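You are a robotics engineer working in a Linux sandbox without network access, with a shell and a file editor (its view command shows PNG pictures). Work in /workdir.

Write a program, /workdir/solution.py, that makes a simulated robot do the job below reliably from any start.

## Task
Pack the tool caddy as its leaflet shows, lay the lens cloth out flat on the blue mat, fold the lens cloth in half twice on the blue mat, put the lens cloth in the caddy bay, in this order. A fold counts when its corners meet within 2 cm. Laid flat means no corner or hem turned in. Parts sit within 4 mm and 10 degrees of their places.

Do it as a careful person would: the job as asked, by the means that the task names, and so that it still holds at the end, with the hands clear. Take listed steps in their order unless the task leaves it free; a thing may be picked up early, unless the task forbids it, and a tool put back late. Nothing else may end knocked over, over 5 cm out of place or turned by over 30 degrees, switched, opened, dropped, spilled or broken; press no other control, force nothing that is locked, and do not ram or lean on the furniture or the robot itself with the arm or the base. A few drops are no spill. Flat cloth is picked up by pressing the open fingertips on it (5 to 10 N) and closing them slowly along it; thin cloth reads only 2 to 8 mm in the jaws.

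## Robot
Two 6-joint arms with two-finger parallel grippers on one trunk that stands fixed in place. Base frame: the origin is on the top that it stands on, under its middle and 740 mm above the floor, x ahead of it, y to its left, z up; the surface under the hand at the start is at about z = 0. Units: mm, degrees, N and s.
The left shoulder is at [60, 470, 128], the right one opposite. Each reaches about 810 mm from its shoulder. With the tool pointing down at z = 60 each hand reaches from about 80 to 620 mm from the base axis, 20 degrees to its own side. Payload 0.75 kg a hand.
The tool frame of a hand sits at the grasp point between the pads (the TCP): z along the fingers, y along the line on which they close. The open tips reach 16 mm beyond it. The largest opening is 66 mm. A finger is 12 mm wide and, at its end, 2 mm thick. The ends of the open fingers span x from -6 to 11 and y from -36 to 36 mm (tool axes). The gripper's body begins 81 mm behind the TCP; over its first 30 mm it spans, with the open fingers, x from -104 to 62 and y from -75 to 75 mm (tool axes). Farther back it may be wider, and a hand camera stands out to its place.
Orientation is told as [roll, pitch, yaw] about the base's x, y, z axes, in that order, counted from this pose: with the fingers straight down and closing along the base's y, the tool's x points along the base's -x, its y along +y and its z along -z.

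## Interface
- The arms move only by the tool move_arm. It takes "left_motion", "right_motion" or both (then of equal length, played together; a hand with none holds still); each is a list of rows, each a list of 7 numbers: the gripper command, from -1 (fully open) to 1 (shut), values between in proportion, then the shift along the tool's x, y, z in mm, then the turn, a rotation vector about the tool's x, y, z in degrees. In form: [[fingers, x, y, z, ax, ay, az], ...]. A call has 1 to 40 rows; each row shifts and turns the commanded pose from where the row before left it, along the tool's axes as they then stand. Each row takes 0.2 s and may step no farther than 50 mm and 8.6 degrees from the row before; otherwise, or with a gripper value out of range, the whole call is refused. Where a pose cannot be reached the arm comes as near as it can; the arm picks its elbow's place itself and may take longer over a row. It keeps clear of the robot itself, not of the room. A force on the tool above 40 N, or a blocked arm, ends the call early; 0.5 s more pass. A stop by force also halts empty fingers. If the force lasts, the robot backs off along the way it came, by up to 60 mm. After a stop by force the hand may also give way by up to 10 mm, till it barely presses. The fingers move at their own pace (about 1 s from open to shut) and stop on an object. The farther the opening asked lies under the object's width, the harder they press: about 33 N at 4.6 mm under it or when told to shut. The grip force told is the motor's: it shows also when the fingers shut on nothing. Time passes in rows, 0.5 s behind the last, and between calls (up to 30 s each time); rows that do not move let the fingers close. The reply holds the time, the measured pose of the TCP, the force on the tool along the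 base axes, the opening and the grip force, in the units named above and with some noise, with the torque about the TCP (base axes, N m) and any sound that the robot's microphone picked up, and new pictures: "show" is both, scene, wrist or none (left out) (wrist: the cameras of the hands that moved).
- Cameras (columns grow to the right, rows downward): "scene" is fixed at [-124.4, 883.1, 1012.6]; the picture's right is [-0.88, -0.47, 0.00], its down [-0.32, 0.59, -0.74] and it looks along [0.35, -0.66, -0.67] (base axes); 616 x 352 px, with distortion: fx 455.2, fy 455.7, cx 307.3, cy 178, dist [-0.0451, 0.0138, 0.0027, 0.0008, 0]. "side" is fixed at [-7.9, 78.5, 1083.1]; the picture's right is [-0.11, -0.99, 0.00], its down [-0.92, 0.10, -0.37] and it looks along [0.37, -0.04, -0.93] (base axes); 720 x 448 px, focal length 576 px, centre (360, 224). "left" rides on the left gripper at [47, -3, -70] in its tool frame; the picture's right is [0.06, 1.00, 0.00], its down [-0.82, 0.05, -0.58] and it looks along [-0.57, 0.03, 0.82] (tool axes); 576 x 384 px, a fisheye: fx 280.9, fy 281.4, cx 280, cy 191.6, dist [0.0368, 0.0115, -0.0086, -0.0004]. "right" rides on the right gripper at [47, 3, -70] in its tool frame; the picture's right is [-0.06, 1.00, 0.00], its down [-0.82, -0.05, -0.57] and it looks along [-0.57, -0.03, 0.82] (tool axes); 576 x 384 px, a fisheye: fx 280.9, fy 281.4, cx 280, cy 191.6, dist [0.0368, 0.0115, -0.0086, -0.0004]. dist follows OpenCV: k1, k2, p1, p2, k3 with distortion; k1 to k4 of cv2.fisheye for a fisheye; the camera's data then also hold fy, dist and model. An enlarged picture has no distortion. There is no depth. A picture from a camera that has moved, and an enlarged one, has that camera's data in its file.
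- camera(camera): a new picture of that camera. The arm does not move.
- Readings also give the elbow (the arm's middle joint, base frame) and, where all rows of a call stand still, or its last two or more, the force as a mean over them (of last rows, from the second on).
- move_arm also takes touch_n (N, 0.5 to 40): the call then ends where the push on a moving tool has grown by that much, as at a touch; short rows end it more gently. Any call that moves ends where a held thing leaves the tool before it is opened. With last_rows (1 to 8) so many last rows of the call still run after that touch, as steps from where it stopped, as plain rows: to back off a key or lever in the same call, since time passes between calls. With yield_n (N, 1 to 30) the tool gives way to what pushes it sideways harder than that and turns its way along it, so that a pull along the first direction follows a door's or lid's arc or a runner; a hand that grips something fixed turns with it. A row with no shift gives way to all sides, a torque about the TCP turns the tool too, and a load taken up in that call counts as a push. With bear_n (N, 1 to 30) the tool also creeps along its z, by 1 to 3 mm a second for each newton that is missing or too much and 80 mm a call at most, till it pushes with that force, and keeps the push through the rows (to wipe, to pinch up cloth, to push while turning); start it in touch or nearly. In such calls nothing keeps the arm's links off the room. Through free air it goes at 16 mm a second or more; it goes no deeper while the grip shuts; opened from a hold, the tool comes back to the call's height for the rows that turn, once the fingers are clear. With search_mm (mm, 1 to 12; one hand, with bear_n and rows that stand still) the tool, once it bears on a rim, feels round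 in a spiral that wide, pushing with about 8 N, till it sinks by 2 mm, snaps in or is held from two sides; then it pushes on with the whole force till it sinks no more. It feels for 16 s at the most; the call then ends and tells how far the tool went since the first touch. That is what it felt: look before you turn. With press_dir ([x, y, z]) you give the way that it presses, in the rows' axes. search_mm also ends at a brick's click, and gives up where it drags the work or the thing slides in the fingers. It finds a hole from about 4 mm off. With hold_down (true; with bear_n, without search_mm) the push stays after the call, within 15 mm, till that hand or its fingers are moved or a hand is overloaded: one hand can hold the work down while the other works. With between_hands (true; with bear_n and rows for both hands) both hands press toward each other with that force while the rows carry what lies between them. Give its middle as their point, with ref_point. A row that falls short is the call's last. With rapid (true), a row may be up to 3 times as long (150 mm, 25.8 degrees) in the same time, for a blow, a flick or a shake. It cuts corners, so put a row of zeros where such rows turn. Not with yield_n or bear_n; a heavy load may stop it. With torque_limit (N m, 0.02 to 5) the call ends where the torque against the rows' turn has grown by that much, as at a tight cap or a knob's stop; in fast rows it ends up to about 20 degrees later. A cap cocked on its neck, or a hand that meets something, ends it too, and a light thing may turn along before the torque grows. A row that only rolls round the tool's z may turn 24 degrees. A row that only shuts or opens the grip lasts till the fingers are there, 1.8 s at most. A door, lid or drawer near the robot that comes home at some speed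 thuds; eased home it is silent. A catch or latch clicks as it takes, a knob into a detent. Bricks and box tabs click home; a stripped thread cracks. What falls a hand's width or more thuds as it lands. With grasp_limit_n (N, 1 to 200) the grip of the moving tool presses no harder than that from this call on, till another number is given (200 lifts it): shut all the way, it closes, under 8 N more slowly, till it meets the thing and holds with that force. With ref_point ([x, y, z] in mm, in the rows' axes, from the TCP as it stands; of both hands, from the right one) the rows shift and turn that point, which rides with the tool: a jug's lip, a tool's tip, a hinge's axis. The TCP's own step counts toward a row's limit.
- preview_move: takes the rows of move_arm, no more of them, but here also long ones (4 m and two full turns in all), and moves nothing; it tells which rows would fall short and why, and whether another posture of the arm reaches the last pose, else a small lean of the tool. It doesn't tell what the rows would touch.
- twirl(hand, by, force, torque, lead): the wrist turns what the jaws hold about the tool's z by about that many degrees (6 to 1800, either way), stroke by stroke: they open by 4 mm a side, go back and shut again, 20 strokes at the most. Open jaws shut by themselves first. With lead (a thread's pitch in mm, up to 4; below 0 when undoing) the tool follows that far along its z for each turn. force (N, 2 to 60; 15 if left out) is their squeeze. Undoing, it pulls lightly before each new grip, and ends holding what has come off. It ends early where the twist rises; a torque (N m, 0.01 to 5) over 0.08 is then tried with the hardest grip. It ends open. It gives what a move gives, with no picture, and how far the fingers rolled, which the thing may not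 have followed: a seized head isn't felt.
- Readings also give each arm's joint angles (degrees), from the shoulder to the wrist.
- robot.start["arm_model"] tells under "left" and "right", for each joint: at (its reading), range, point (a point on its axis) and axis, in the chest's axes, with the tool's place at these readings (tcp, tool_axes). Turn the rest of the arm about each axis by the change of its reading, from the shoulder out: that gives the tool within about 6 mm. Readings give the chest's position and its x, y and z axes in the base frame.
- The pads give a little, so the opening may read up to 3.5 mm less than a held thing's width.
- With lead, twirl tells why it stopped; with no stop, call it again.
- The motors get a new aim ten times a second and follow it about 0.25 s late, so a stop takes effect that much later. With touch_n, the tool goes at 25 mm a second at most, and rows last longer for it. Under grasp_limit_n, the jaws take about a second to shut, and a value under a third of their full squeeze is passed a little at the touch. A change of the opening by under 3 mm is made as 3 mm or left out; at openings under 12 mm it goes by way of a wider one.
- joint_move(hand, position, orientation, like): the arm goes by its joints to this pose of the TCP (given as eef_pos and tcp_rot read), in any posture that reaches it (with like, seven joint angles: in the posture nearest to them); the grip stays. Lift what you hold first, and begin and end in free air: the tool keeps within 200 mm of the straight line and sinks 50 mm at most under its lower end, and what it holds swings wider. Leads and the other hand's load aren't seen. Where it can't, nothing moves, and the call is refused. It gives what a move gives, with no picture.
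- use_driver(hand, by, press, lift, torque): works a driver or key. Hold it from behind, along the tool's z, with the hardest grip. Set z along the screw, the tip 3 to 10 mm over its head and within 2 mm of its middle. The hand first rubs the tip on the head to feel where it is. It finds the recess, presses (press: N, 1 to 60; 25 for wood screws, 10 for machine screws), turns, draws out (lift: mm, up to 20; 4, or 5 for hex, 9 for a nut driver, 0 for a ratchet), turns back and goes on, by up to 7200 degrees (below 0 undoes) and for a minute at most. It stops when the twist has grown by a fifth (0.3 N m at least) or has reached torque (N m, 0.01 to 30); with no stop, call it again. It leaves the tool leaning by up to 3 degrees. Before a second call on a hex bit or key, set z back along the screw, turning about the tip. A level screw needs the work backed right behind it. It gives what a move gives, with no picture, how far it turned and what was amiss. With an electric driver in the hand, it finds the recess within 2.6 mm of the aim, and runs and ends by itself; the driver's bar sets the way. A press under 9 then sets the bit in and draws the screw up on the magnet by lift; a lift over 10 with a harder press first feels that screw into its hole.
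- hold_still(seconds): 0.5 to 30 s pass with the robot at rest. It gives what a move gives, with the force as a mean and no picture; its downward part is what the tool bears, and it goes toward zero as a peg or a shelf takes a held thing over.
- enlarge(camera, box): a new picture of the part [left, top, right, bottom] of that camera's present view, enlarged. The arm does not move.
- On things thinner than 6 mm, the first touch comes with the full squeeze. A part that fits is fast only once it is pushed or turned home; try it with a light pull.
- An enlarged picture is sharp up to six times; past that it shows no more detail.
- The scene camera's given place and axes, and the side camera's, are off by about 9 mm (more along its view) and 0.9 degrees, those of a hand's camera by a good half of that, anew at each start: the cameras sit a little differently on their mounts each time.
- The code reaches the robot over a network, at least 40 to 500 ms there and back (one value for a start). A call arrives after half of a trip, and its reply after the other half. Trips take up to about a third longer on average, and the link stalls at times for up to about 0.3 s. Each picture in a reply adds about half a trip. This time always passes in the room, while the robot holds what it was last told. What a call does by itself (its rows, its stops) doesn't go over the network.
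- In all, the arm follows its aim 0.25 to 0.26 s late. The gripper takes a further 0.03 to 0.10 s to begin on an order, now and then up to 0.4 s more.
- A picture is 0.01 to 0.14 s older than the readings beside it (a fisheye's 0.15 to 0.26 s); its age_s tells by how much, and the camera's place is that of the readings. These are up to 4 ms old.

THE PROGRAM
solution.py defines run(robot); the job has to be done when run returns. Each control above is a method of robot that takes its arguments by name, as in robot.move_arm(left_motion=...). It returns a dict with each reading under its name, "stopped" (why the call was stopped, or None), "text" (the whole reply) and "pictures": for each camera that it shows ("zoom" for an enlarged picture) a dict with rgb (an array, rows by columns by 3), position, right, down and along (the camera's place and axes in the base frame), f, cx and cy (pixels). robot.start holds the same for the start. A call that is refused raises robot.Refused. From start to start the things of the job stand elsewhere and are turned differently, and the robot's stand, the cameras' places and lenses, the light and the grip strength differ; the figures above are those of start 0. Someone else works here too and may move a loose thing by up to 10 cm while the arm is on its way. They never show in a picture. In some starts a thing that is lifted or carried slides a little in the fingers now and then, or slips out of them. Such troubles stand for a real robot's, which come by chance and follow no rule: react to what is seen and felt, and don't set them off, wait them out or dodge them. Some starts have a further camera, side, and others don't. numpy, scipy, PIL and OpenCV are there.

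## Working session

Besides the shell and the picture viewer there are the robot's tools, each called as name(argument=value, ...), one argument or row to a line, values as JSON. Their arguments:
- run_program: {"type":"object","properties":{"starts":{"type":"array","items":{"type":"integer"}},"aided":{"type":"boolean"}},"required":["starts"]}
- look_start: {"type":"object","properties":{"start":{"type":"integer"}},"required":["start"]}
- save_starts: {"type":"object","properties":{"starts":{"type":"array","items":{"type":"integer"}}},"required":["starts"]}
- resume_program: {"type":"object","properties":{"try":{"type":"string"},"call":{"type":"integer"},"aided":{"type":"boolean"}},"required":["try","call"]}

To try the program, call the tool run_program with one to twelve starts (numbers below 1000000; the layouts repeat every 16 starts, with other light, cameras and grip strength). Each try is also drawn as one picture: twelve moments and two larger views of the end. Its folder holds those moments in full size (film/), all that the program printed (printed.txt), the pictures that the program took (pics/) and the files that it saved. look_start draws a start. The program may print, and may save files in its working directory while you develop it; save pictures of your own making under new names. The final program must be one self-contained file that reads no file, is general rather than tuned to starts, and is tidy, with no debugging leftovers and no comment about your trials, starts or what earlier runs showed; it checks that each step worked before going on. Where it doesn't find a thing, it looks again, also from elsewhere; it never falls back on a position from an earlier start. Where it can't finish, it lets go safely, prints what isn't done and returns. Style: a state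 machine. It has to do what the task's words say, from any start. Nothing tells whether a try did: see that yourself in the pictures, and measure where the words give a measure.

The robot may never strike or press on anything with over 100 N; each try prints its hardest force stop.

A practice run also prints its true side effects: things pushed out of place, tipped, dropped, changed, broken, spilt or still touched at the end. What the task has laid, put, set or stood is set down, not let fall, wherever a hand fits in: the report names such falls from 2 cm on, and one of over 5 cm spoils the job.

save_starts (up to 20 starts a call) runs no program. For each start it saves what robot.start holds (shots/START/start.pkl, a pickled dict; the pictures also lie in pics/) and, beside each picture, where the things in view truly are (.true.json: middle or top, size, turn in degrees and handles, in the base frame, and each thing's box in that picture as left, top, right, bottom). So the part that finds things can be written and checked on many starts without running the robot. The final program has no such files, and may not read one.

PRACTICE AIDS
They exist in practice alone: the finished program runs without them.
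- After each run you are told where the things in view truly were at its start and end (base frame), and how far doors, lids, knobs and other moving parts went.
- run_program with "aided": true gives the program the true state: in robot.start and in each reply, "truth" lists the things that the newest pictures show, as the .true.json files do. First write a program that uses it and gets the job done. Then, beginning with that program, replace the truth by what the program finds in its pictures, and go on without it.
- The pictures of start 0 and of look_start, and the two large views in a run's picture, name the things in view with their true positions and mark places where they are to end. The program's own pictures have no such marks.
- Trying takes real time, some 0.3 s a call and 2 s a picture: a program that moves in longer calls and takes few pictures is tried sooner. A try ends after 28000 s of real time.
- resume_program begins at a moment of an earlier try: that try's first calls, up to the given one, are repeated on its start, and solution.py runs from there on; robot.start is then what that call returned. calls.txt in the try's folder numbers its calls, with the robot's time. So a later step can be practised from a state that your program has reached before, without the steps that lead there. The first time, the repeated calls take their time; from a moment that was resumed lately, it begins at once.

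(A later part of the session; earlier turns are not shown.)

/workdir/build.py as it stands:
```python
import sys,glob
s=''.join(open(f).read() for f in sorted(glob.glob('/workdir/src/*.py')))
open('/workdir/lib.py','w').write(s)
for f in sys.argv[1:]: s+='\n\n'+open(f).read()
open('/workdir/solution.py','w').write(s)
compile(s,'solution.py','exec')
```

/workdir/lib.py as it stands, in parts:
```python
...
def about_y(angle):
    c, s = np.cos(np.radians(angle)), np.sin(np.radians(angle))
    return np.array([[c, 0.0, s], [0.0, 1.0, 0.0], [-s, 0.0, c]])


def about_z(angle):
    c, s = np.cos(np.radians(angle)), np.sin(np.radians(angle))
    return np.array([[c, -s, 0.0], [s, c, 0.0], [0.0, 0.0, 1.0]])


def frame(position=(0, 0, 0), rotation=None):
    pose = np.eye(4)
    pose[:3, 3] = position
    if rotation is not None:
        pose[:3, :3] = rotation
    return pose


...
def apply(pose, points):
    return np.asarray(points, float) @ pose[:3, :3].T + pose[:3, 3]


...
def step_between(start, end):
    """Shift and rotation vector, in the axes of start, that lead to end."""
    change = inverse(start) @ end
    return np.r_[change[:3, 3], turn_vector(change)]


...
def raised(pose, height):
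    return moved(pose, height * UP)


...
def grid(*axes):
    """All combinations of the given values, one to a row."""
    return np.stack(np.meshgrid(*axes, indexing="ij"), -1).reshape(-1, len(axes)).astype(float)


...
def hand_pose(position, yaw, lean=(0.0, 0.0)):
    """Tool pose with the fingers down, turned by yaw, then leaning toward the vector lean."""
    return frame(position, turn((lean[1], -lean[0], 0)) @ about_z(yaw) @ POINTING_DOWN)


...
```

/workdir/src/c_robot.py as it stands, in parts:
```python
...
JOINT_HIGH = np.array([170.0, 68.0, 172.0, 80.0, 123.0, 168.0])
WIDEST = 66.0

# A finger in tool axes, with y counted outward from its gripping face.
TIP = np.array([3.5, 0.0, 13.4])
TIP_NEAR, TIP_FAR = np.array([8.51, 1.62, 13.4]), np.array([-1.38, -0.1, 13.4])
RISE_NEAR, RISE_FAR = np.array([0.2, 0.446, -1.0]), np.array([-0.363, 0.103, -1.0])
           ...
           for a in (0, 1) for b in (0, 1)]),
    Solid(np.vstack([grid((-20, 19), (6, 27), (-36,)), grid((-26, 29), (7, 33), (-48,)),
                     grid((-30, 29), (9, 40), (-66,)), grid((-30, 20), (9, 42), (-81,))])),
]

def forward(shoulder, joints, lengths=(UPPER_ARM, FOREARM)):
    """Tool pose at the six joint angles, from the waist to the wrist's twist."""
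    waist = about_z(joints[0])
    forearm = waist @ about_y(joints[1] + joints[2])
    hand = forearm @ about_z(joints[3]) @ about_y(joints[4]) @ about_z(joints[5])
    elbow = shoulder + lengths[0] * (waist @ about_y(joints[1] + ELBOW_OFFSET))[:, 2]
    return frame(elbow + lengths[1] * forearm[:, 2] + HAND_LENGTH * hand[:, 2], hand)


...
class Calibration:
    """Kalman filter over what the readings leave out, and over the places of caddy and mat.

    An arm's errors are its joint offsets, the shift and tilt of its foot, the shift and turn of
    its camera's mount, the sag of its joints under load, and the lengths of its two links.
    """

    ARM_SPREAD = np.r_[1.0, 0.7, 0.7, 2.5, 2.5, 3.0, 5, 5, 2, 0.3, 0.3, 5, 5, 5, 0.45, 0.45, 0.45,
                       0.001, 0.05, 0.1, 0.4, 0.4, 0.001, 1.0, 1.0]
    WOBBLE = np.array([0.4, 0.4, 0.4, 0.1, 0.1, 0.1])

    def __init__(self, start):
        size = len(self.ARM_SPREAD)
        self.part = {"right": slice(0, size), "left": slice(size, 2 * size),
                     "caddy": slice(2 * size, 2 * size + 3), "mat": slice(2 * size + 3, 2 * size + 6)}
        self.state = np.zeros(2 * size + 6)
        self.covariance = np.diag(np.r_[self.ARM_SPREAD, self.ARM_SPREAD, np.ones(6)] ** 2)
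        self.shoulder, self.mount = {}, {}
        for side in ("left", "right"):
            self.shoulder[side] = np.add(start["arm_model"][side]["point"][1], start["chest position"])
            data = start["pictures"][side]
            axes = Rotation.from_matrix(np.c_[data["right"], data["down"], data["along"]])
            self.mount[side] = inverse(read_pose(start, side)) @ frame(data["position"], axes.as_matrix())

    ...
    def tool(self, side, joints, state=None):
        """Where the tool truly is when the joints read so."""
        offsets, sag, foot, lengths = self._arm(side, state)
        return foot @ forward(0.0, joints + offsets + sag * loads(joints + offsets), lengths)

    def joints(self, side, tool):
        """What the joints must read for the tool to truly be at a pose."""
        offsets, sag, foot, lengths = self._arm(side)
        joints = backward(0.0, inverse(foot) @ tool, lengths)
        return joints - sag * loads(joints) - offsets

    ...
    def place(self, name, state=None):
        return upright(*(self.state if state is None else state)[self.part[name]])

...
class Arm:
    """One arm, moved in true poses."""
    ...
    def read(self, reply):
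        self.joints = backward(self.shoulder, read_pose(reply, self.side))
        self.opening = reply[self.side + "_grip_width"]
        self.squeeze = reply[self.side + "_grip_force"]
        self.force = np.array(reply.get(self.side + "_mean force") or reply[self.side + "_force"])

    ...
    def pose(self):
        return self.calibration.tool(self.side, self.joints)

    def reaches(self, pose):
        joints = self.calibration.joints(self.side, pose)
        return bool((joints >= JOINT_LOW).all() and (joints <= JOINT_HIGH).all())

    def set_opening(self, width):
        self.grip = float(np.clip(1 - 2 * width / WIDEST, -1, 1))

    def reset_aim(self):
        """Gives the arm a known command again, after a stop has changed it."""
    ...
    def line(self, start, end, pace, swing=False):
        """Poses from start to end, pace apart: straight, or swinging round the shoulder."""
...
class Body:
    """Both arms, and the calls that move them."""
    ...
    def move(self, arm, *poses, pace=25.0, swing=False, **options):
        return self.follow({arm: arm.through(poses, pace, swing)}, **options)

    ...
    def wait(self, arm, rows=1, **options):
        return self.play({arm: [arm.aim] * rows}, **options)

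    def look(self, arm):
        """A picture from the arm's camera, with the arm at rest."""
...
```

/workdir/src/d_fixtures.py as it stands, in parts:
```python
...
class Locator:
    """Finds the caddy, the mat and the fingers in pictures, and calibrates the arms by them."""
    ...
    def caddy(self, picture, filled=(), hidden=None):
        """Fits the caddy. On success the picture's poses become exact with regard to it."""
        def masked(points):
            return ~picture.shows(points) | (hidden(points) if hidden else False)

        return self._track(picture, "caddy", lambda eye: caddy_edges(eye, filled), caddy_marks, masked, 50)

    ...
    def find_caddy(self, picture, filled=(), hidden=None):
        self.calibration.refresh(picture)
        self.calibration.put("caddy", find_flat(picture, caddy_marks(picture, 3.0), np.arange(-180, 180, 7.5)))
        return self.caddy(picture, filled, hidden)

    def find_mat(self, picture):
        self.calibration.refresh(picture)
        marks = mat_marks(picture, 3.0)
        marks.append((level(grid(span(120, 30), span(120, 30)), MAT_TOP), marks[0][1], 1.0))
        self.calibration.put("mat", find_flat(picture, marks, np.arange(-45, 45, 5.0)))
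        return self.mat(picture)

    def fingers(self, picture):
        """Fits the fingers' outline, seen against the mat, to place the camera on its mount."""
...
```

```bash
cd /workdir && python3 - <<'E'
import re
p='src/c_robot.py'; s=open(p).read()
s=s.replace("""TIP = np.array([3.5, 0.0, 13.4])
TIP_NEAR, TIP_FAR = np.array([8.51, 1.62, 13.4]), np.array([-1.38, -0.1, 13.4])""","""TIP = np.array([3.9, 0.0, 15.5])
TIP_NEAR, TIP_FAR = np.array([8.86, 1.62, 15.5]), np.array([-1.03, -0.1, 15.5])""")
s=s.replace("""grid((-20, 19), (6, 27), (-36,)), grid((-26, 29), (7, 33), (-48,)),
                     grid((-30, 29), (9, 40), (-66,))""","""grid((-20, 19), (6, 27), (-35,)), grid((-26, 29), (7, 33), (-47,)),
                     grid((-30, 29), (9, 40), (-65,))""")
s=s.replace("""        self.state = np.zeros(2 * size + 6)
""","""        self.state = np.r_[self.ARM_GUESS, self.ARM_GUESS, np.zeros(6)]
""")
s=s.replace("""    ARM_SPREAD = np.r_[1.0, 0.7, 0.7, 2.5, 2.5, 3.0, 5, 5, 2, 0.3, 0.3, 5, 5, 5, 0.45, 0.45, 0.45,
                       0.001, 0.05, 0.1, 0.4, 0.4, 0.001, 1.0, 1.0]
""","""    ARM_GUESS = np.r_[np.zeros(20), -0.45, -0.48, 0.0, 0.4, 1.0]
    ARM_SPREAD = np.r_[1.0, 0.7, 0.7, 2.5, 2.5, 3.0, 5, 5, 2, 0.3, 0.3, 5, 5, 5, 0.45, 0.45, 0.45,
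                       0.001, 0.05, 0.1, 0.3, 0.3, 0.001, 1.0, 1.0]
""")
s=s.replace("""def forward(shoulder""",'''def gaze(target, distance, yaw, ahead=0.0, aside=0.0, slant=42.0):
    """Tool pose from which the hand's camera sees a target, slant degrees off the fingers' line.

    The fingers lean by ahead toward where the camera looks, and by aside to the left of that.
    """
    rotation = hand_pose((0, 0, 0), yaw, about_z(yaw) @ (ahead, aside, 0))[:3, :3]
    sight = about_y(-slant)[:, 2]
    return frame(target - rotation @ (distance * sight + CAMERA_PLACE), rotation)


def forward(shoulder''',1)
s=s.replace("WIDEST = 66.0\n","WIDEST = 66.0\nCAMERA_PLACE = np.array([47.0, 0.0, -70.0])\n")
open(p,'w').write(s)
E
cat > dev/log.py <<'E'
import pickle, time, base64
class Logged:
    def __init__(self, robot):
        self._robot=robot; self.start=robot.start; self.Refused=robot.Refused; self.calls=[]; self.notes=[]
    def __getattr__(self, name):
        def call(**kw):
            r=getattr(self._robot,name)(**kw)
            slim=dict(r); slim['pictures']={k:{**v,'rgb':int(v['rgb'].sum())} for k,v in r.get('pictures',{}).items()}
            self.calls.append((name,kw,slim))
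            if r.get('stopped'): print('  call',len(self.calls),name,'stopped:',r['stopped'])
            return r
        return call
    def note(self,*a): self.notes.append((len(self.calls),)+a)
    def save(self):
        pickle.dump((dict(self.start),self.calls,self.notes),open('log.pkl','wb'))
def snapshot(body):
    return dict(cal=body.calibration.__dict__, arms={a.side:(a.aim,a.grip,a.friction.__dict__) for a in (body.left,body.right)})
def restore(robot,snap):
    body=Body.__new__(Body); body.robot=robot; body.reply=robot.start
    body.calibration=Calibration.__new__(Calibration); body.calibration.__dict__.update(snap['cal'])
    body.left,body.right=(Arm(robot,body.calibration,s) for s in ('left','right'))
    for a in (body.left,body.right):
        a.aim,a.grip,f=snap['arms'][a.side]; a.friction.__dict__.update(f)
    return body
def truth(reply,name):
    return [t for t in (reply.get('truth') or []) if t['name']==name]
def run(robot):
    np.set_printoptions(suppress=True,precision=2,linewidth=200)
    robot=Logged(robot)
    try: trial(robot)
    finally: robot.save()
E
cat > dev/cal1.py <<'E'
def trial(robot):
    b=Body(robot); L=Locator(b.calibration); R,F=b.right,b.left; C=b.calibration
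    def go(arm,pose,**k):
        before=arm.joints.copy(); ok=b.move(arm,pose,**k)
        robot.note('move',arm.side,before,arm.wanted,arm.joints.copy(),arm.aim.copy(),arm.friction.learnt.copy())
        return ok
    for a in (R,F): a.reset_aim()
    go(R,gaze((330,-140,20),400,50,-15),swing=True,look=True,pace=40)
    p=b.look(R); f=L.find_caddy(p); print('caddy',f and f.share,C.state[50:53])
    tgt=apply(C.place('caddy'),(-85,0,20))
    for v in [(260,100,-10,10),(260,-20,-10,-10),(260,60,5,-15),(220,140,-25,0),(220,-60,-20,0),(200,10,-25,15)]:
        P=gaze(tgt,*v)
        if not R.reaches(P): print('unreach',v); continue
        go(R,P,swing=True,look=True,pace=40); p=b.look(R); t0=p.tool.copy(); f=L.caddy(p)
        print(v,P[:3,3],f and round(f.share,2),np.linalg.norm(step_between(t0,p.tool)[:3]).round(1), step_between(P,t0))
    go(R,gaze((370,140,0),420,70,-5),swing=True,look=True,pace=40)
    p=b.look(R); f=L.find_mat(p); print('mat',f and f.share,C.state[53:56])
    mat=C.place('mat')
    P=gaze(mat[:3,3],330,50,-10); 
    if R.reaches(P):
        go(R,P,swing=True,look=True,pace=40); p=b.look(R); f=L.mat(p); print('mat',f and f.share,C.state[53:56])
    spot=apply(mat,(-60,-60,0))
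    for w in (66,24):
        R.set_opening(w); P=gaze(spot,190,70,0,0,34); print(R.reaches(P)); go(R,P,pace=40); b.wait(R,3,look=True); f=L.fingers(b.look(R)); print('fingers',f and (f.share,f.change))
    R.set_opening(66)
    go(R,hand_pose((300,-300,220),20),swing=True,pace=40)
    for v in [(380,-40,-20,0),(330,-100,-15,10),(330,20,-15,-10),(300,-60,0,-15),(300,-140,-25,0),(280,-10,-25,15)]:
        P=gaze(mat[:3,3],*v)
        if not F.reaches(P): print('unreach',v); continue
        go(F,P,swing=True,look=True,pace=40); p=b.look(F); t0=p.tool.copy(); f=L.mat(p)
        print(v,P[:3,3],f and round(f.share,2),np.linalg.norm(step_between(t0,p.tool)[:3]).round(1), step_between(P,t0))
    for w in (66,24):
        F.set_opening(w); go(F,gaze(mat[:3,3],190,-50,0,0,34),pace=40); b.wait(F,3,look=True); f=L.fingers(b.look(F)); print('fingers',f and (f.share,f.change))
    F.set_opening(66)
    go(F,hand_pose((300,400,200),-20),swing=True,pace=40)
    robot.note('snap',pickle.dumps(snapshot(b))); print('snap at',len(robot.calls))
    print(C.state[:25],C.state[25:50],C.state[50:],sep='\n')
    rng=np.random.default_rng(int(robot.start['right_eef_pos'][0]*10))
    for k in range(16):
        r,a=rng.uniform(170,590),rng.uniform(-15,65)
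        pos=R.shoulder*(1,1,0)+about_z(a)@(r,0,rng.uniform(105,130))
        if pos[0]>520 and pos[1]>-420: pos[0]=520
        P=hand_pose(pos,a+rng.uniform(-90,90))
        if not R.reaches(raised(P,40)): continue
        go(R,raised(P,40),swing=True,pace=40); go(R,P,pace=10)
        errs=[]
        for i in range(4):
            errs.append(R.pose[:3,3]-P[:3,3]); go(R,P,pace=8)
        errs.append(R.pose[:3,3]-P[:3,3])
        print(int(r),*[e.round(1) for e in errs])
E
python3 build.py dev/log.py dev/cal1.py && python3 t_cal.py | grep -v '^\[' | cut -c1-250
```

```text
0 458/0.97/2/5.9 402/0.95/5/6.8 517/0.98/0/0.2 347/0.97/2/1.4 418/0.96/0/0.2 387/0.98/2/0.7 455/0.96/1/0.5 578/0.98/0/0.1 258/0.98/1/0.9 459/0.97/0/0.3 390/0.97/1/0.4 404/0.98/1/0.5 501/0.97/1/0.4 370/0.98/1/0.5 275/0.98/0/0.2 370/0.99/0/0.1 456/0.98
  fingers 0.9636363636363636 0.48677951470017433 [ 0.01  0.18 -0.7   0.01  0.    0.56]
  fingers 1.0 0.5575027614831924 [-0.    0.03 -0.02 -0.   -0.    0.  ]
touch [[  -1.     -0.06    0.03  156.82]
 [  -0.06    1.     -0.04 -153.81]
 [  -0.03   -0.04   -1.     17.55]
 [   0.      0.      0.      1.  ]]
1 420/0.94/2/3.0 340/0.95/2/3.3 393/0.94/1/1.9 496/0.98/0/0.5 285/0.91/3/0.8 316/0.95/0/0.5 292/0.91/1/0.3 388/0.98/1/0.7 419/0.95/0/0.2 501/0.95/1/0.5 572/0.97/0/0.1 289/0.98/0/0.2 417/0.96/0/0.2 320/0.96/1/0.4 448/0.97/2/0.4 478/0.97/0/0.1 366/0.96
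  fingers 1.0 0.7062573730945587 [ 0.12  0.19 -1.15  0.03 -0.01 -0.23]
  fingers 1.0 0.3997747302055359 [ 0.02  0.04 -0.07  0.   -0.   -0.  ]
4 436/0.96/3/6.0 286/0.94/3/6.0 404/0.96/2/1.9 512/0.97/1/0.6 237/0.96/0/0.2 351/0.97/2/1.7 422/0.95/2/0.6 375/0.95/1/0.7 471/0.96/2/0.5 572/0.97/0/0.2 582/0.98/1/0.4 261/0.97/0/0.1 457/0.97/0/0.3 382/0.95/1/0.3 419/0.99/1/0.3 474/0.93/2/0.4 384/0.96
  fingers 1.0 0.7834356129169464 [ 0.03  0.17 -0.69  0.02 -0.   -0.62]
  fingers 1.0 0.8257499635219574 [ 0.01  0.02 -0.04 -0.   -0.   -0.01]
10 374/0.95/2/9.0 327/0.95/3/6.3 396/0.95/1/1.2 495/0.97/1/0.8 244/0.92/1/0.4 424/0.96/3/0.8 417/0.95/1/0.5 400/0.96/4/1.4 487/0.94/1/0.3 577/0.95/1/0.3 566/0.96/0/0.1 280/0.98/0/0.1 468/0.97/1/0.5 391/0.95/1/0.2 443/0.97/1/0.2 387/0.96/1/0.3 383/0.9
  fingers 1.0 0.5351529717445374 [ 0.11  0.24 -0.77  0.03 -0.01 -0.59]
  fingers 1.0 0.36566346883773804 [ 0.03  0.06 -0.05  0.   -0.   -0.  ]
```

```bash
cd /workdir && sed -i 's/15\.5\])/15.0])/g' src/c_robot.py && grep -n "^TIP" src/c_robot.py && python3 build.py dev/log.py dev/cal1.py
```

```text
12:TIP = np.array([3.9, 0.0, 15.0])
13:TIP_NEAR, TIP_FAR = np.array([8.86, 1.62, 15.0]), np.array([-1.03, -0.1, 15.0])
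```

run_program(
  starts=[0,1,2],
  aided=true,
)

```text
start 0: the program ran to its end; ended at 246 s after 98 calls; force stops 0; side effects: none; picture: runs/006_start0/film.png
truly, at the start (base frame, mm): solder pump middle [511.0, -397.0, 11.0], turned 91.0 degrees; tip pack middle [489.0, -264.0, 17.0], turned 170.0 degrees; pocket multimeter middle [224.0, -276.0, 15.0], turned -86.0 degrees; meter battery middle [436.0, -285.0, 24.0], turned -5.0 degrees; meter battery middle [322.0, -268.0, 24.0], turned 44.0 degrees; flux bottle middle [621.0, -468.0, 39.0], turned 178.0 degrees; solder spool middle [91.0, -232.0, 15.0], turned -4.0 degrees; tip cleaner middle [152.0, -346.0, 14.0], turned 83.0 degrees; wire spool middle [394.0, -521.0, 17.0], turned -64.0 degrees; wire spool middle [547.0, -254.0, 17.0], turned -142.0 degrees; lens cloth middle [325.0, -440.0, 11.0], its own corners [[203.0, -391.0, 1.0], [212.0, -504.0, 1.0], [451.0, -471.0, 1.0], [439.0, -394.0, 1.0]], 42% lying open; blue mat top [370.0, 190.0, 2.0], turned -90.0 degrees; caddy bay top [482.0, -90.0, 7.0], turned -90.0 degrees; diode box middle [380.0, 395.0, 11.0], turned -86.0 degrees; brown mailer right inner wall middle [320.0, 478.0, 2.0], turned to 0.0 degrees (shut 90.0, open 0.0); brown mailer right back ear middle [402.0, 551.0, 2.0], turned to 0.0 degrees (shut 90.0, open 0.0)
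truly, at the end (base frame, mm): solder pump middle [511.0, -397.0, 11.0], turned 91.0 degrees; tip pack middle [489.0, -264.0, 17.0], turned 170.0 degrees; pocket multimeter middle [224.0, -276.0, 15.0], turned -86.0 degrees; meter battery middle [436.0, -285.0, 24.0], turned -5.0 degrees; meter battery middle [322.0, -268.0, 24.0], turned 44.0 degrees; flux bottle middle [621.0, -468.0, 39.0], turned 178.0 degrees; solder spool middle [91.0, -232.0, 15.0], turned -4.0 degrees; tip cleaner middle [152.0, -346.0, 14.0], turned 83.0 degrees; wire spool middle [394.0, -521.0, 17.0], turned -64.0 degrees; wire spool middle [547.0, -254.0, 17.0], turned -142.0 degrees; lens cloth middle [325.0, -440.0, 11.0], its own corners [[203.0, -391.0, 1.0], [212.0, -504.0, 1.0], [451.0, -471.0, 1.0], [439.0, -394.0, 1.0]], 42% lying open; blue mat top [370.0, 190.0, 2.0], turned -90.0 degrees; caddy bay top [482.0, -90.0, 7.0], turned -90.0 degrees; relay box middle [270.0, 395.0, 11.0], turned -90.0 degrees; diode box middle [380.0, 395.0, 11.0], turned -86.0 degrees; brown mailer right inner wall middle [320.0, 478.0, 2.0], turned to 0.0 degrees (shut 90.0, open 0.0)
truly, parts that move: brown mailer right inner wall turns from 90 (shut) to 0 (open) degrees: 0 at the start, 0 to 0 on the way, 0 at the end; brown mailer right back ear turns from 90 (shut) to 0 (open) degrees: 0 at the start, 0 to 0 on the way, 0 at the end
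]
(220, 140, -25, 0) [ 346.43 -123.42  147.08] 0.98 0.6 [ 0.65  0.69  1.04  0.04 -0.08 -0.27]
(220, -60, -20, 0) [276.03 -36.58 142.13] 0.94 0.5 [-0.6  -1.1   2.01  0.33 -0.25 -0.09]
(200, 10, -25, 15) [ 266.19 -122.59  124.94] 0.95 0.4 [-0.67  0.1  -0.63 -0.05  0.    0.11]
mat 1.0 [369.47 189.67   0.07]
False
fingers (1.0, array([ 0.21, -0.  , -0.07, -0.03, -0.01,  0.56]))
False
fingers (1.0, array([ 0.05,  0.01, -0.06, -0.  ,  0.  , -0.01]))
(380, -40, -20, 0) [275.92 268.17 270.48] 0.99 6.1 [ 0.64  0.23  0.39 -0.13  0.22 -0.19]
(330, -100, -15, 10) [357.29 316.49 211.39] 1.0 7.1 [-1.26 -0.32  0.99  0.17 -0.06 -0.01]
(330, 20, -15, -10) [242.46 179.64 211.39] 1.0 0.7 [-0.47 -0.42  0.07 -0.22 -0.06  0.15]
(300, -60, 0, -15) [326.89 342.6  147.73] 1.0 0.8 [ 0.8   0.96 -0.78 -0.31 -0.27 -0.12]
(300, -140, -25, 0) [426.7  237.68 203.59] 1.0 0.3 [-1.81 -0.23  1.42  0.43 -0.21  0.34]
(280, -10, -25, 15) [293.56 159.94 179.22] 1.0 0.6 [ 0.03  0.62  0.29  0.21 -0.2  -0.11]
fingers (1.0, array([-0.95, -0.26,  0.79,  0.07,  0.09,  0.29]))
fingers (1.0, array([-0.01,  0.01, -0.01,  0.05,  0.  ,  0.03]))
snap at 26
[ 0.39  0.09 -0.02 -2.8   1.14 -1.95  1.05  3.24 -0.13 -0.29 -0.16 -2.32 -0.76  3.71 -0.02 -0.24 -0.6   0.    0.01 -0.01 -0.31 -0.38  0.    0.89  1.1 ]
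[-0.34 -0.14 -0.08  0.68 -1.64  0.94 -1.86 -0.52 -0.59  0.08  0.03 -3.22  1.87 -1.69 -0.57 -0.5  -0.32  0.    0.01 -0.01 -0.4  -0.4   0.   -0.26  0.59]
[392.82 -90.97  -0.27 373.84 189.28  -0.18]
515 [ 0.4 -0.6 -1. ] [ 0.6  0.9 -1.6] [ 0.4  0.1 -1.3] [ 0.6  0.5 -0.4] [ 0.1 -0.4  1.8]
307 [-0.5 -0.4 -0.7] [0.9 1.3 0.1] [ 0.  -0.1  0.4] [-0.1 -0.2  0.2] [-0.8 -1.  -0.6]
216 [0.7 0.1 0.5] [ 0.9 -0.1  0.5] [-0.7  0.1 -0.7] [1.7 1.3 2.8] [0.6 1.2 0.8]
380 [-0.3 -0.8 -0.7] [-0.   0.1  0.5] [-0.1 -0.1 -0.1] [-0.  -0.1  0.2] [0.3 0.3 0.2]
487 [-1.5 -0.9 -0.2] [ 0.3 -0.1 -0.4] [1.2 0.  2.3] [-0.3  0.1  1.2] [-0.5  0.7 -0.5]
236 [1.  0.2 0.1] [0.5 0.5 0.1] [ 0.1 -0.2 -0. ] [-0.4 -0.3  0.2] [-0.3  0.6  0.4]
263 [-0.1 -0.2  0.5] [-0.3 -0.3  0.1] [-0.8 -1.1  0.2] [0.9 1.3 1.2] [ 0.8 -0.1 -0.1]
324 [-0.5 -0.5 -0.7] [-0.7 -0.2 -0.5] [-0.2 -0.  -0.6] [ 0.9  0.  -0.2] [-0.6 -0.5  0.9]
303 [ 0.5 -0.3 -0.3] [-0.3  0.1 -0. ] [0.  0.5 0.3] [-0.3  0.3  0.3] [-0.5  0.1  0.3]
353 [-0.2 -0.2  0.7] [-0.5  0.   0.3] [ 0.2 -0.2 -0.2] [ 0.5 -0.1 -0.2] [ 0.3 -0.1  0. ]
319 [ 0.2 -0.2 -0.1] [-0.6  0.2 -0. ] [-0.5 -0.9 -0. ] [ 0.3 -0.6  0.4] [0.4 0.2 0.2]
520 [-0.9  0.2  0.1] [-0.3 -0.2 -1.5] [0.3 0.  2.1] [-0.3 -0.2 -3. ] [0.8 0.3 1.2]

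start 1: the program ran to its end; ended at 296 s after 122 calls; force stops 0; side effects: none; picture: runs/006_start1/film.png
truly, at the start (base frame, mm): solder pump middle [423.0, -408.0, 11.0], turned -97.0 degrees; tip pack middle [538.0, -457.0, 17.0], turned 162.0 degrees; pocket multimeter middle [241.0, -380.0, 15.0], turned -46.0 degrees; meter battery middle [639.0, -443.0, 24.0], turned -21.0 degrees; meter battery middle [577.0, -504.0, 24.0], turned -34.0 degrees; flux bottle middle [545.0, -391.0, 39.0], turned -72.0 degrees; solder spool middle [342.0, -369.0, 15.0], turned 3.0 degrees; tip cleaner middle [347.0, -437.0, 14.0], turned 28.0 degrees; wire spool middle [484.0, -615.0, 17.0], turned 62.0 degrees; wire spool middle [668.0, -599.0, 17.0], turned -53.0 degrees; lens cloth middle [302.0, -583.0, 9.0], its own corners [[179.0, -535.0, 1.0], [191.0, -646.0, 1.0], [429.0, -610.0, 1.0], [415.0, -529.0, 1.0]], 42% lying open; blue mat top [370.0, 90.0, 2.0], turned -90.0 degrees; caddy bay top [482.0, -190.0, 7.0], turned -90.0 degrees; brown mailer right back ear middle [401.0, 452.0, 2.0], turned to 0.0 degrees (shut 90.0, open 0.0); brown mailer right outer wall middle [320.0, 443.0, 2.0], turned to -0.0 degrees (shut 90.0, open 0.0); brown mailer right lid wing middle [485.0, 462.0, 2.0], turned to 0.0 degrees (shut 90.0, open 0.0)
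truly, at the end (base frame, mm): solder pump middle [423.0, -408.0, 11.0], turned -97.0 degrees; tip pack middle [538.0, -457.0, 17.0], turned 162.0 degrees; pocket multimeter middle [241.0, -380.0, 15.0], turned -46.0 degrees; meter battery middle [639.0, -443.0, 24.0], turned -21.0 degrees; meter battery middle [577.0, -504.0, 24.0], turned -34.0 degrees; flux bottle middle [545.0, -391.0, 39.0], turned -72.0 degrees; solder spool middle [342.0, -369.0, 15.0], turned 3.0 degrees; tip cleaner middle [347.0, -437.0, 14.0], turned 28.0 degrees; wire spool middle [484.0, -615.0, 17.0], turned 62.0 degrees; wire spool middle [668.0, -599.0, 17.0], turned -53.0 degrees; lens cloth middle [302.0, -583.0, 9.0], its own corners [[179.0, -535.0, 1.0], [191.0, -646.0, 1.0], [429.0, -610.0, 1.0], [415.0, -529.0, 1.0]], 42% lying open; blue mat top [370.0, 90.0, 2.0], turned -90.0 degrees; caddy bay top [482.0, -190.0, 7.0], turned -90.0 degrees; brown mailer right wall top middle [320.0, 410.0, 2.0], turned to 0.0 degrees (shut 90.0, open 0.0); brown mailer right inner wall middle [320.0, 378.0, 2.0], turned to 0.0 degrees (shut 90.0, open 0.0); brown mailer right outer wall middle [320.0, 443.0, 2.0], turned to -0.0 degrees (shut 90.0, open 0.0)
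truly, parts that move: brown mailer right back ear turns from 90 (shut) to 0 (open) degrees: 0 at the start, 0 to 0 on the way, 0 at the end; brown mailer right outer wall turns from 90 (shut) to 0 (open) degrees: -0 at the start, -0 to -0 on the way, -0 at the end; brown mailer right lid wing turns from 90 (shut) to 0 (open) degrees: 0 at the start, 0 to 0 on the way, 0 at the end; brown mailer right inner wall turns from 90 (shut) to 0 (open) degrees: 0 at the start, 0 to 0 on the way, 0 at the end; brown mailer right wall top turns from 90 (shut) to 0 (open) degrees: 0 at the start, 0 to 0 on the way, 0 at the end
1  93.39   0.53]
True
fingers (1.0, array([ 0.15,  0.04,  0.61,  0.  , -0.02, -0.26]))
True
fingers (1.0, array([ 0.03,  0.01, -0.03, -0.01, -0.  , -0.01]))
(380, -40, -20, 0) [275.48 171.43 270.48] 1.0 7.5 [-0.77 -0.93 -0.07  0.23  0.21 -0.08]
(330, -100, -15, 10) [356.85 219.75 211.39] 1.0 3.1 [-0.59  0.55  1.01  0.01 -0.05 -0.02]
(330, 20, -15, -10) [242.02  82.91 211.39] 1.0 1.3 [-0.03  1.44 -1.27  0.   -0.45  0.28]
(300, -60, 0, -15) [326.44 245.86 147.73] 1.0 0.9 [-0.34  1.25 -0.09 -0.17  0.02 -0.07]
(300, -140, -25, 0) [426.25 140.94 203.59] 1.0 0.7 [-0.02  0.73  1.28  0.25 -0.35  0.12]
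unreach (280, -10, -25, 15)
fingers (1.0, array([-1.72, -0.1 ,  2.04,  0.09,  0.14,  0.33]))
fingers (1.0, array([-0.03,  0.  ,  0.01,  0.03, -0.  ,  0.03]))
snap at 26
[ 0.51 -0.13 -0.15 -1.36 -0.79  3.47 -2.09  1.05 -0.41 -0.26 -0.02  0.13  4.29 -0.4  -0.07 -0.35  0.29  0.    0.03  0.01 -0.52 -0.31  0.    1.48  1.44]
[ 0.29 -0.24 -0.17  0.27  0.43 -0.33 -0.43 -0.2  -1.25  0.02  0.04  3.74 -0.98 -5.58 -0.34 -0.61 -0.37  0.    0.02  0.01 -0.31 -0.44  0.   -0.1   0.7 ]
[ 393.29 -187.56    0.32  371.22   92.7     0.33]
347 [-0.1 -1.1 -0.4] [ 0.2 -0.7 -0.3] [ 0.6  0.3 -0.4] [ 0.1  1.  -0.7] [-0.  -0.  -0.6]
373 [-2.5 -0.3 -1.9] [ 0.8 -0.   0. ] [-0.1 -0.1  0.2] [ 0.3 -0.1  0.3] [-0.7 -0.4 -0.7]
404 [-0.1  1.9 -0.2] [-0.3 -0.2  0.7] [0.2 0.1 0.8] [0.6 0.1 0.6] [0.3 0.1 0.4]
334 [-0.2 -0.4 -0.5] [ 0.3  0.1 -0.1] [0.1 0.3 0.7] [ 0.5 -0.6  0.6] [ 0.3 -1.7  0.3]
492 [ 0.8 -0.5  0.4] [ 1.  -0.8 -0.9] [-0.   0.6  2.2] [-0.3  0.5  1.3] [0.3 1.3 1. ]
296 [ 0.8 -0.4 -0.6] [-0.7 -0.7 -1. ] [-0.1 -0.6  0.6] [ 0.6 -0.2  0.6] [-0.7 -0.6 -0.9]
492 [1.9 0.2 2.8] [ 0.4 -0.  -1.1] [-0.2  0.8 -1. ] [-1.  -0.9 -1.3] [-0.2 -0.2 -1.9]
307 [1.2 0.5 1.2] [-0.5  0.   0.5] [2.1 0.1 2.5] [-1.2 -0.7 -0.3] [-0.9 -0.6 -0.1]
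423 [-1.   0.2 -0.9] [-1.2  0.2 -0.4] [ 0.  -0.9 -0.5] [ 0.4 -0.5  1.1] [-0.1 -0.3  1.3]
341 [0.4 1.6 1.9] [-0.6 -0.3 -0.7] [1.3 0.9 1.1] [-0.6 -0.6 -1.4] [-0.4 -0.4 -1.2]
319 [-0.2  0.3  0.4] [1.  0.1 0.5] [-0.4 -1.3 -1. ] [-0.1 -0.1  0. ] [ 0.4 -0.1  0.2]
415 [ 0.8 -0.2  0.8] [-0.7  0.7 -0.8] [1.1 0.3 0.6] [ 0.3 -0.2  1.6] [-0.7  0.1 -1.8]
393 [ 0.4 -0.2 -0.4] [-0.2 -0.8  0.4] [ 0.9 -0.2  0.4] [-0.4  0.1 -0.3] [-0.   0.8 -0.2]
215 [-0.2 -0.6  0.7] [ 0.3 -0.4 -0.3] [ 0.  -0.  -0.3] [ 0.6 -0.1  0.9] [ 0.3 -0.   0.9]
428 [-0.7 -0.9 -2.3] [1.4 0.7 2.1] [-1.8 -1.3 -2.4] [-0.4 -0.1 -0.9] [0.1 1.1 0.8]
199 [ 0.9 -0.3  0.7] [ 0.  -0.7 -0.8] [-0.2 -0.5 -0.1] [0.2 0.2 0.1] [0.3 0.8 0.9]

start 2: the program crashed; ended at 147 s after 42 calls; force stops 1, the hardest at 40 N; side effects: none; picture: runs/006_start2/film.png
truly, at the start (base frame, mm): solder pump middle [672.0, -514.0, 11.0], turned -151.0 degrees; tip pack middle [537.0, -615.0, 17.0], turned -52.0 degrees; pocket multimeter middle [335.0, -388.0, 15.0], turned -175.0 degrees; meter battery middle [278.0, -461.0, 24.0], turned -153.0 degrees; meter battery middle [532.0, -348.0, 24.0], turned -49.0 degrees; flux bottle middle [455.0, -382.0, 39.0], turned 19.0 degrees; solder spool middle [510.0, -482.0, 15.0], turned 141.0 degrees; tip cleaner middle [68.0, -244.0, 14.0], turned 169.0 degrees; wire spool middle [421.0, -461.0, 17.0], turned 30.0 degrees; wire spool middle [499.0, -559.0, 17.0], turned -15.0 degrees; lens cloth middle [309.0, -583.0, 11.0], its own corners [[191.0, -524.0, 1.0], [191.0, -637.0, 1.0], [432.0, -622.0, 1.0], [426.0, -541.0, 1.0]], 42% lying open; blue mat top [370.0, 90.0, 2.0], turned -90.0 degrees; caddy bay top [482.0, -190.0, 7.0], turned -90.0 degrees; tool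 caddy middle [392.0, -190.0, 14.0], turned -90.0 degrees; relay box middle [270.0, 295.0, 11.0], turned -90.0 degrees; diode box middle [380.0, 295.0, 11.0], turned -86.0 degrees
truly, at the end (base frame, mm): solder pump middle [672.0, -514.0, 11.0], turned -151.0 degrees; tip pack middle [537.0, -615.0, 17.0], turned -52.0 degrees; pocket multimeter middle [335.0, -388.0, 15.0], turned -175.0 degrees; meter battery middle [278.0, -461.0, 24.0], turned -153.0 degrees; meter battery middle [532.0, -348.0, 24.0], turned -49.0 degrees; flux bottle middle [455.0, -382.0, 39.0], turned 19.0 degrees; solder spool middle [510.0, -482.0, 15.0], turned 141.0 degrees; tip cleaner middle [68.0, -244.0, 14.0], turned 169.0 degrees; wire spool middle [421.0, -461.0, 17.0], turned 30.0 degrees; wire spool middle [499.0, -559.0, 17.0], turned -15.0 degrees; lens cloth middle [309.0, -583.0, 11.0], its own corners [[191.0, -524.0, 1.0], [191.0, -637.0, 1.0], [432.0, -622.0, 1.0], [426.0, -541.0, 1.0]], 42% lying open; blue mat top [370.0, 90.0, 2.0], turned -90.0 degrees; caddy bay top [482.0, -190.0, 7.0], turned -90.0 degrees; brown mailer right wall top middle [320.0, 410.0, 2.0], turned to 0.0 degrees (shut 90.0, open 0.0); brown mailer right outer wall middle [320.0, 442.0, 2.0], turned to -0.0 degrees (shut 90.0, open 0.0); brown mailer right inner wall middle [320.0, 378.0, 2.0], turned to 0.0 degrees (shut 90.0, open 0.0)
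truly, parts that move: brown mailer right inner wall turns from 90 (shut) to 0 (open) degrees: 0 at the start, 0 to 0 on the way, 0 at the end; brown mailer right wall top turns from 90 (shut) to 0 (open) degrees: 0 at the start, 0 to 0 on the way, 0 at the end; brown mailer right outer wall turns from 90 (shut) to 0 (open) degrees: -0 at the start, -0 to -0 on the way, -0 at the end
1.39] 0.96 7.2 [16.05  5.58 -8.56 -0.23 -0.75 -0.61]
(330, 20, -15, -10) [231.79  69.66 211.39] 1.0 3.2 [ -4.64   4.38 -22.64   1.96  -0.33   0.15]
(300, -60, 0, -15) [316.21 232.62 147.73] 1.0 1.0 [  4.04   7.53 -10.31  -0.05  -0.78  -0.54]
(300, -140, -25, 0) [416.02 127.7  203.59] 1.0 0.8 [ 16.18  -1.42 -12.69  -1.69  -0.3   -1.05]
unreach (280, -10, -25, 15)
fingers (1.0, array([-0.46,  0.65,  0.78,  0.  ,  0.04,  0.27]))
fingers (1.0, array([ 0.02, -0.02, -0.04,  0.03,  0.  ,  0.01]))
snap at 27
[ 0.04 -0.34  0.07 -1.23 -0.9  -2.86  1.89 -1.   -0.76 -0.08  0.2   2.99  0.23 -4.11 -0.14 -0.29 -0.23  0.    0.   -0.01 -0.32 -0.43  0.    0.81  1.25]
[-2.14  0.01 -0.22  1.13 -1.34 -4.9  -3.66 -0.1  -0.05  0.    0.34  3.71  0.74 -6.13 -0.16 -0.11 -0.43  0.   -0.01 -0.05 -0.15 -0.6   0.    0.42  1.37]
[ 398.83 -192.96   -0.3   361.39   79.32   -2.21]
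331 [ 52.4 -61.9 -12.6] [ 51.9 -62.7 -13. ] [ 52.3 -62.4 -12.5] [ 52.7 -61.6 -14.4] [ 52.3 -62.5 -11. ]
356 [ 48.9 -66.4  -2. ] [ 46.4 -67.2  -5.7] [ 47.4 -68.2  -6.5] [ 46.2 -67.5  -6. ] [ 46.2 -68.8  -7. ]
Traceback (most recent call last):
  File "solution.py", line 972, in run
    try: trial(robot)
         ~~~~~^^^^^^^
  File "solution.py", line 1023, in trial
    errs.append(R.pose[:3,3]-P[:3,3]); go(R,P,pace=8)
                                       ~~^^^^^^^^^^^^
  File "solution.py", line 979, in go
    before=arm.joints.copy(); ok=b.move(arm,pose,**k)
                                 ~~~~~~^^^^^^^^^^^^^^
  File "solution.py", line 692, in move
    return self.follow({arm: arm.through(poses, pace, swing)}, **options)
           ~~~~~~~~~~~^^^^^^^^^^^^^^^^^^^^^^^^^^^^^^^^^^^^^^^^^^^^^^^^^^^
  File "solution.py", line 685, in follow
    done = self.play({arm: arm.aims(poses) for arm, poses in paths.items()}, look, **options)
  File "solution.py", line 669, in play
    self.take(self.robot.move_arm(**call, **options))
              ~~~~~~~~~~~~~~~~~~~^^^^^^^^^^^^^^^^^^^
  File "solution.py", line 949, in call
    r=getattr(self._robot,name)(**kw)
Refused: row 1 steps farther than a row can; nothing moved
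```

```bash
cd /workdir; cat runs/006_start2/printed.txt | head -30; head -8 runs/006_start0/printed.txt; python3 - <<'E'
import pickle,numpy as np
np.set_printoptions(suppress=True,precision=2,linewidth=200)
st,calls,notes=pickle.load(open('runs/006_start2/log.pkl','rb'))
for i,(n,kw,r) in enumerate(calls[:20]):
    side='right' if 'right_motion' in kw or kw.get('hand')=='right' else 'left'
    print(i+1,n,side,len(kw.get(side+'_motion',[])),r['time_s'],r[side+'_eef_pos'],r[side+'_tcp_rot'],r[side+'_force'],r['stopped'],[l for l in r['text'].split('\n') if ':' not in l or 'short' in l or 'reach' in l])
E
```

```text
caddy 0.9671232876712329 [ 393.73 -194.08   -1.75]
(260, 100, -10, 10) [ 349.64 -289.63  161.42] 0.98 4.1 [-0.34  0.1   1.59 -0.05  0.01  0.02]
(260, -20, -10, -10) [ 219.2  -134.18  161.42] 0.99 1.5 [-0.75 -0.64 -0.05  0.11 -0.08 -0.04]
(260, 60, 5, -15) [ 213.88 -295.01  127.62] 0.99 1.5 [-1.07  0.52  0.83 -0.02  0.4   0.04]
(220, 140, -25, 0) [ 348.07 -224.46  147.08] 0.99 0.8 [-0.99 -1.43  0.44 -0.09  0.02 -0.01]
(220, -60, -20, 0) [ 277.67 -137.62  142.13] 0.93 0.4 [-1.89 -1.34  0.67  0.18 -0.21  0.17]
(200, 10, -25, 15) [ 267.84 -223.63  124.94] 0.94 0.5 [-0.59 -0.53 -0.06  0.03 -0.04 -0.38]
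  call 10 move_arm stopped: stopped in row 10 (right hand): the force on the tool passed its limit at 40 N (the readings are from after the stop) (hand on the other arm); the commanded pose is now the measured one
mat 0.5681818181818182 [358.8   79.69  -2.33]
mat None [358.8   79.69  -2.33]
True
fingers (0.9636363636363636, array([-0.18,  0.11,  0.83, -0.02, -0.  ,  0.18]))
True
fingers (1.0, array([ 0.04,  0.02, -0.06, -0.  ,  0.  , -0.01]))
(380, -40, -20, 0) [265.24 158.19 270.48] 0.98 9.5 [  9.32  16.74 -15.49   0.46  -1.5   -0.46]
(330, -100, -15, 10) [346.62 206.51 211.39] 0.96 7.2 [16.05  5.58 -8.56 -0.23 -0.75 -0.61]
(330, 20, -15, -10) [231.79  69.66 211.39] 1.0 3.2 [ -4.64   4.38 -22.64   1.96  -0.33   0.15]
(300, -60, 0, -15) [316.21 232.62 147.73] 1.0 1.0 [  4.04   7.53 -10.31  -0.05  -0.78  -0.54]
(300, -140, -25, 0) [416.02 127.7  203.59] 1.0 0.8 [ 16.18  -1.42 -12.69  -1.69  -0.3   -1.05]
unreach (280, -10, -25, 15)
fingers (1.0, array([-0.46,  0.65,  0.78,  0.  ,  0.04,  0.27]))
fingers (1.0, array([ 0.02, -0.02, -0.04,  0.03,  0.  ,  0.01]))
snap at 27
[ 0.04 -0.34  0.07 -1.23 -0.9  -2.86  1.89 -1.   -0.76 -0.08  0.2   2.99  0.23 -4.11 -0.14 -0.29 -0.23  0.    0.   -0.01 -0.32 -0.43  0.    0.81  1.25]
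[-2.14  0.01 -0.22  1.13 -1.34 -4.9  -3.66 -0.1  -0.05  0.    0.34  3.71  0.74 -6.13 -0.16 -0.11 -0.43  0.   -0.01 -0.05 -0.15 -0.6   0.    0.42  1.37]
[ 398.83 -192.96   -0.3   361.39   79.32   -2.21]
331 [ 52.4 -61.9 -12.6] [ 51.9 -62.7 -13. ] [ 52.3 -62.4 -12.5] [ 52.7 -61.6 -14.4] [ 52.3 -62.5 -11. ]
356 [ 48.9 -66.4  -2. ] [ 46.4 -67.2  -5.7] [ 47.4 -68.2  -6.5] [ 46.2 -67.5  -6. ] [ 46.2 -68.8  -7. ]
Traceback (most recent call last):
caddy 0.8936170212765957 [392.12 -91.43  -0.67]
(260, 100, -10, 10) [ 348.   -188.59  161.42] 0.96 2.6 [ 0.09 -0.1  -0.82  0.19 -0.11 -0.03]
(260, -20, -10, -10) [217.56 -33.13 161.42] 0.98 2.7 [-1.34  0.07  0.57  0.26 -0.07  0.03]
(260, 60, 5, -15) [ 212.23 -193.97  127.62] 0.96 1.1 [ 1.08  1.5   0.95 -0.28  0.22  0.13]
(220, 140, -25, 0) [ 346.43 -123.42  147.08] 0.98 0.6 [ 0.65  0.69  1.04  0.04 -0.08 -0.27]
(220, -60, -20, 0) [276.03 -36.58 142.13] 0.94 0.5 [-0.6  -1.1   2.01  0.33 -0.25 -0.09]
(200, 10, -25, 15) [ 266.19 -122.59  124.94] 0.95 0.4 [-0.67  0.1  -0.63 -0.05  0.    0.11]
mat 1.0 [369.47 189.67   0.07]
1 joint_move right 0 0.9 [380.7, -409.9, 243.1] [-0.2, 0.5, 0.1] [-0.2, 0.9, 0.2] None []
2 joint_move left 0 1.9 [289.5, -3.4, 218.2] [0.5, 0.3, -0.1] [-3.7, 7.1, -3.4] None []
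3 move_arm right 12 5.1 [229.9, -258.6, 295.2] [0.0, 14.9, 50.0] [-0.4, -0.7, -0.5] None []
4 move_arm right 16 10.2 [347.0, -291.3, 155.9] [11.1, 10.5, 99.7] [-1.0, -0.8, -2.0] None []
5 move_arm right 31 17.6 [215.4, -136.2, 159.1] [-11.8, 10.5, -23.9] [0.7, 0.6, -0.3] None []
6 move_arm right 20 22.9 [209.8, -296.0, 123.0] [-13.9, -4.0, 57.3] [0.6, 1.8, 0.3] None []
7 move_arm right 17 27.3 [343.9, -224.0, 144.0] [0.0, 24.1, 136.7] [1.7, 4.3, 0.7] None []
8 move_arm right 37 35.7 [273.0, -139.3, 141.0] [-2.6, 20.4, -63.7] [0.1, 0.8, -0.7] None []
9 move_arm right 16 39.9 [264.7, -222.2, 126.4] [15.6, 26.5, 11.0] [-1.7, -0.5, -1.8] None []
10 move_arm right 13 42.7 [327.9, -131.6, 214.1] [4.7, 10.3, 50.9] [5.7, 7.6, 2.6] stopped in row 10 (right hand): the force on the tool passed its limit at 40 N (the readings are from after the stop) (hand on the other arm); the commanded pose is now the measured one ['right hand out of reach, approached as far as the arm can: row 9 (row 9: the arm would meet the other arm; short by 16.0 mm and 5.0 degrees)']
11 joint_move right 0 43.9 [327.8, -132.4, 213.6] [4.8, 10.3, 50.7] [-2.9, -2.6, -3.4] None []
12 move_arm right 8 45.3 [329.3, -120.2, 216.4] [3.3, 10.3, 49.7] [0.0, -27.6, -1.0] None ['right hand out of reach, approached as far as the arm can: row 2 (row 2: the arm would meet the other arm; short by 13.0 mm and 1.0 degrees)']
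13 move_arm right 10 48.3 [314.7, -101.4, 81.5] [4.3, 0.9, 68.5] [-0.2, -0.3, -1.9] None []
14 move_arm right 3 49.8 [315.1, -101.5, 81.9] [4.3, 0.9, 68.5] [-0.8, -0.2, -2.0] None []
15 move_arm right 7 52.3 [314.1, -101.0, 81.0] [3.8, 1.6, 68.8] [-1.2, -0.3, -2.9] None []
16 move_arm right 3 53.7 [314.7, -100.9, 81.5] [3.8, 1.6, 68.8] [0.0, -0.2, -2.2] None []
17 move_arm right 13 57.4 [352.3, -366.8, 212.6] [2.5, 3.3, 18.5] [-3.8, -1.5, -1.4] None []
18 move_arm left 13 60.9 [272.9, 173.9, 287.5] [-0.3, 18.4, -39.5] [0.8, 0.1, -1.5] None []
19 move_arm left 17 65.4 [351.7, 224.4, 217.8] [7.7, 14.3, -101.0] [1.2, -1.0, -1.3] None []
20 move_arm left 28 72.1 [247.9, 90.1, 227.1] [-12.0, 14.8, 15.7] [1.5, -2.1, 2.1] None []
```

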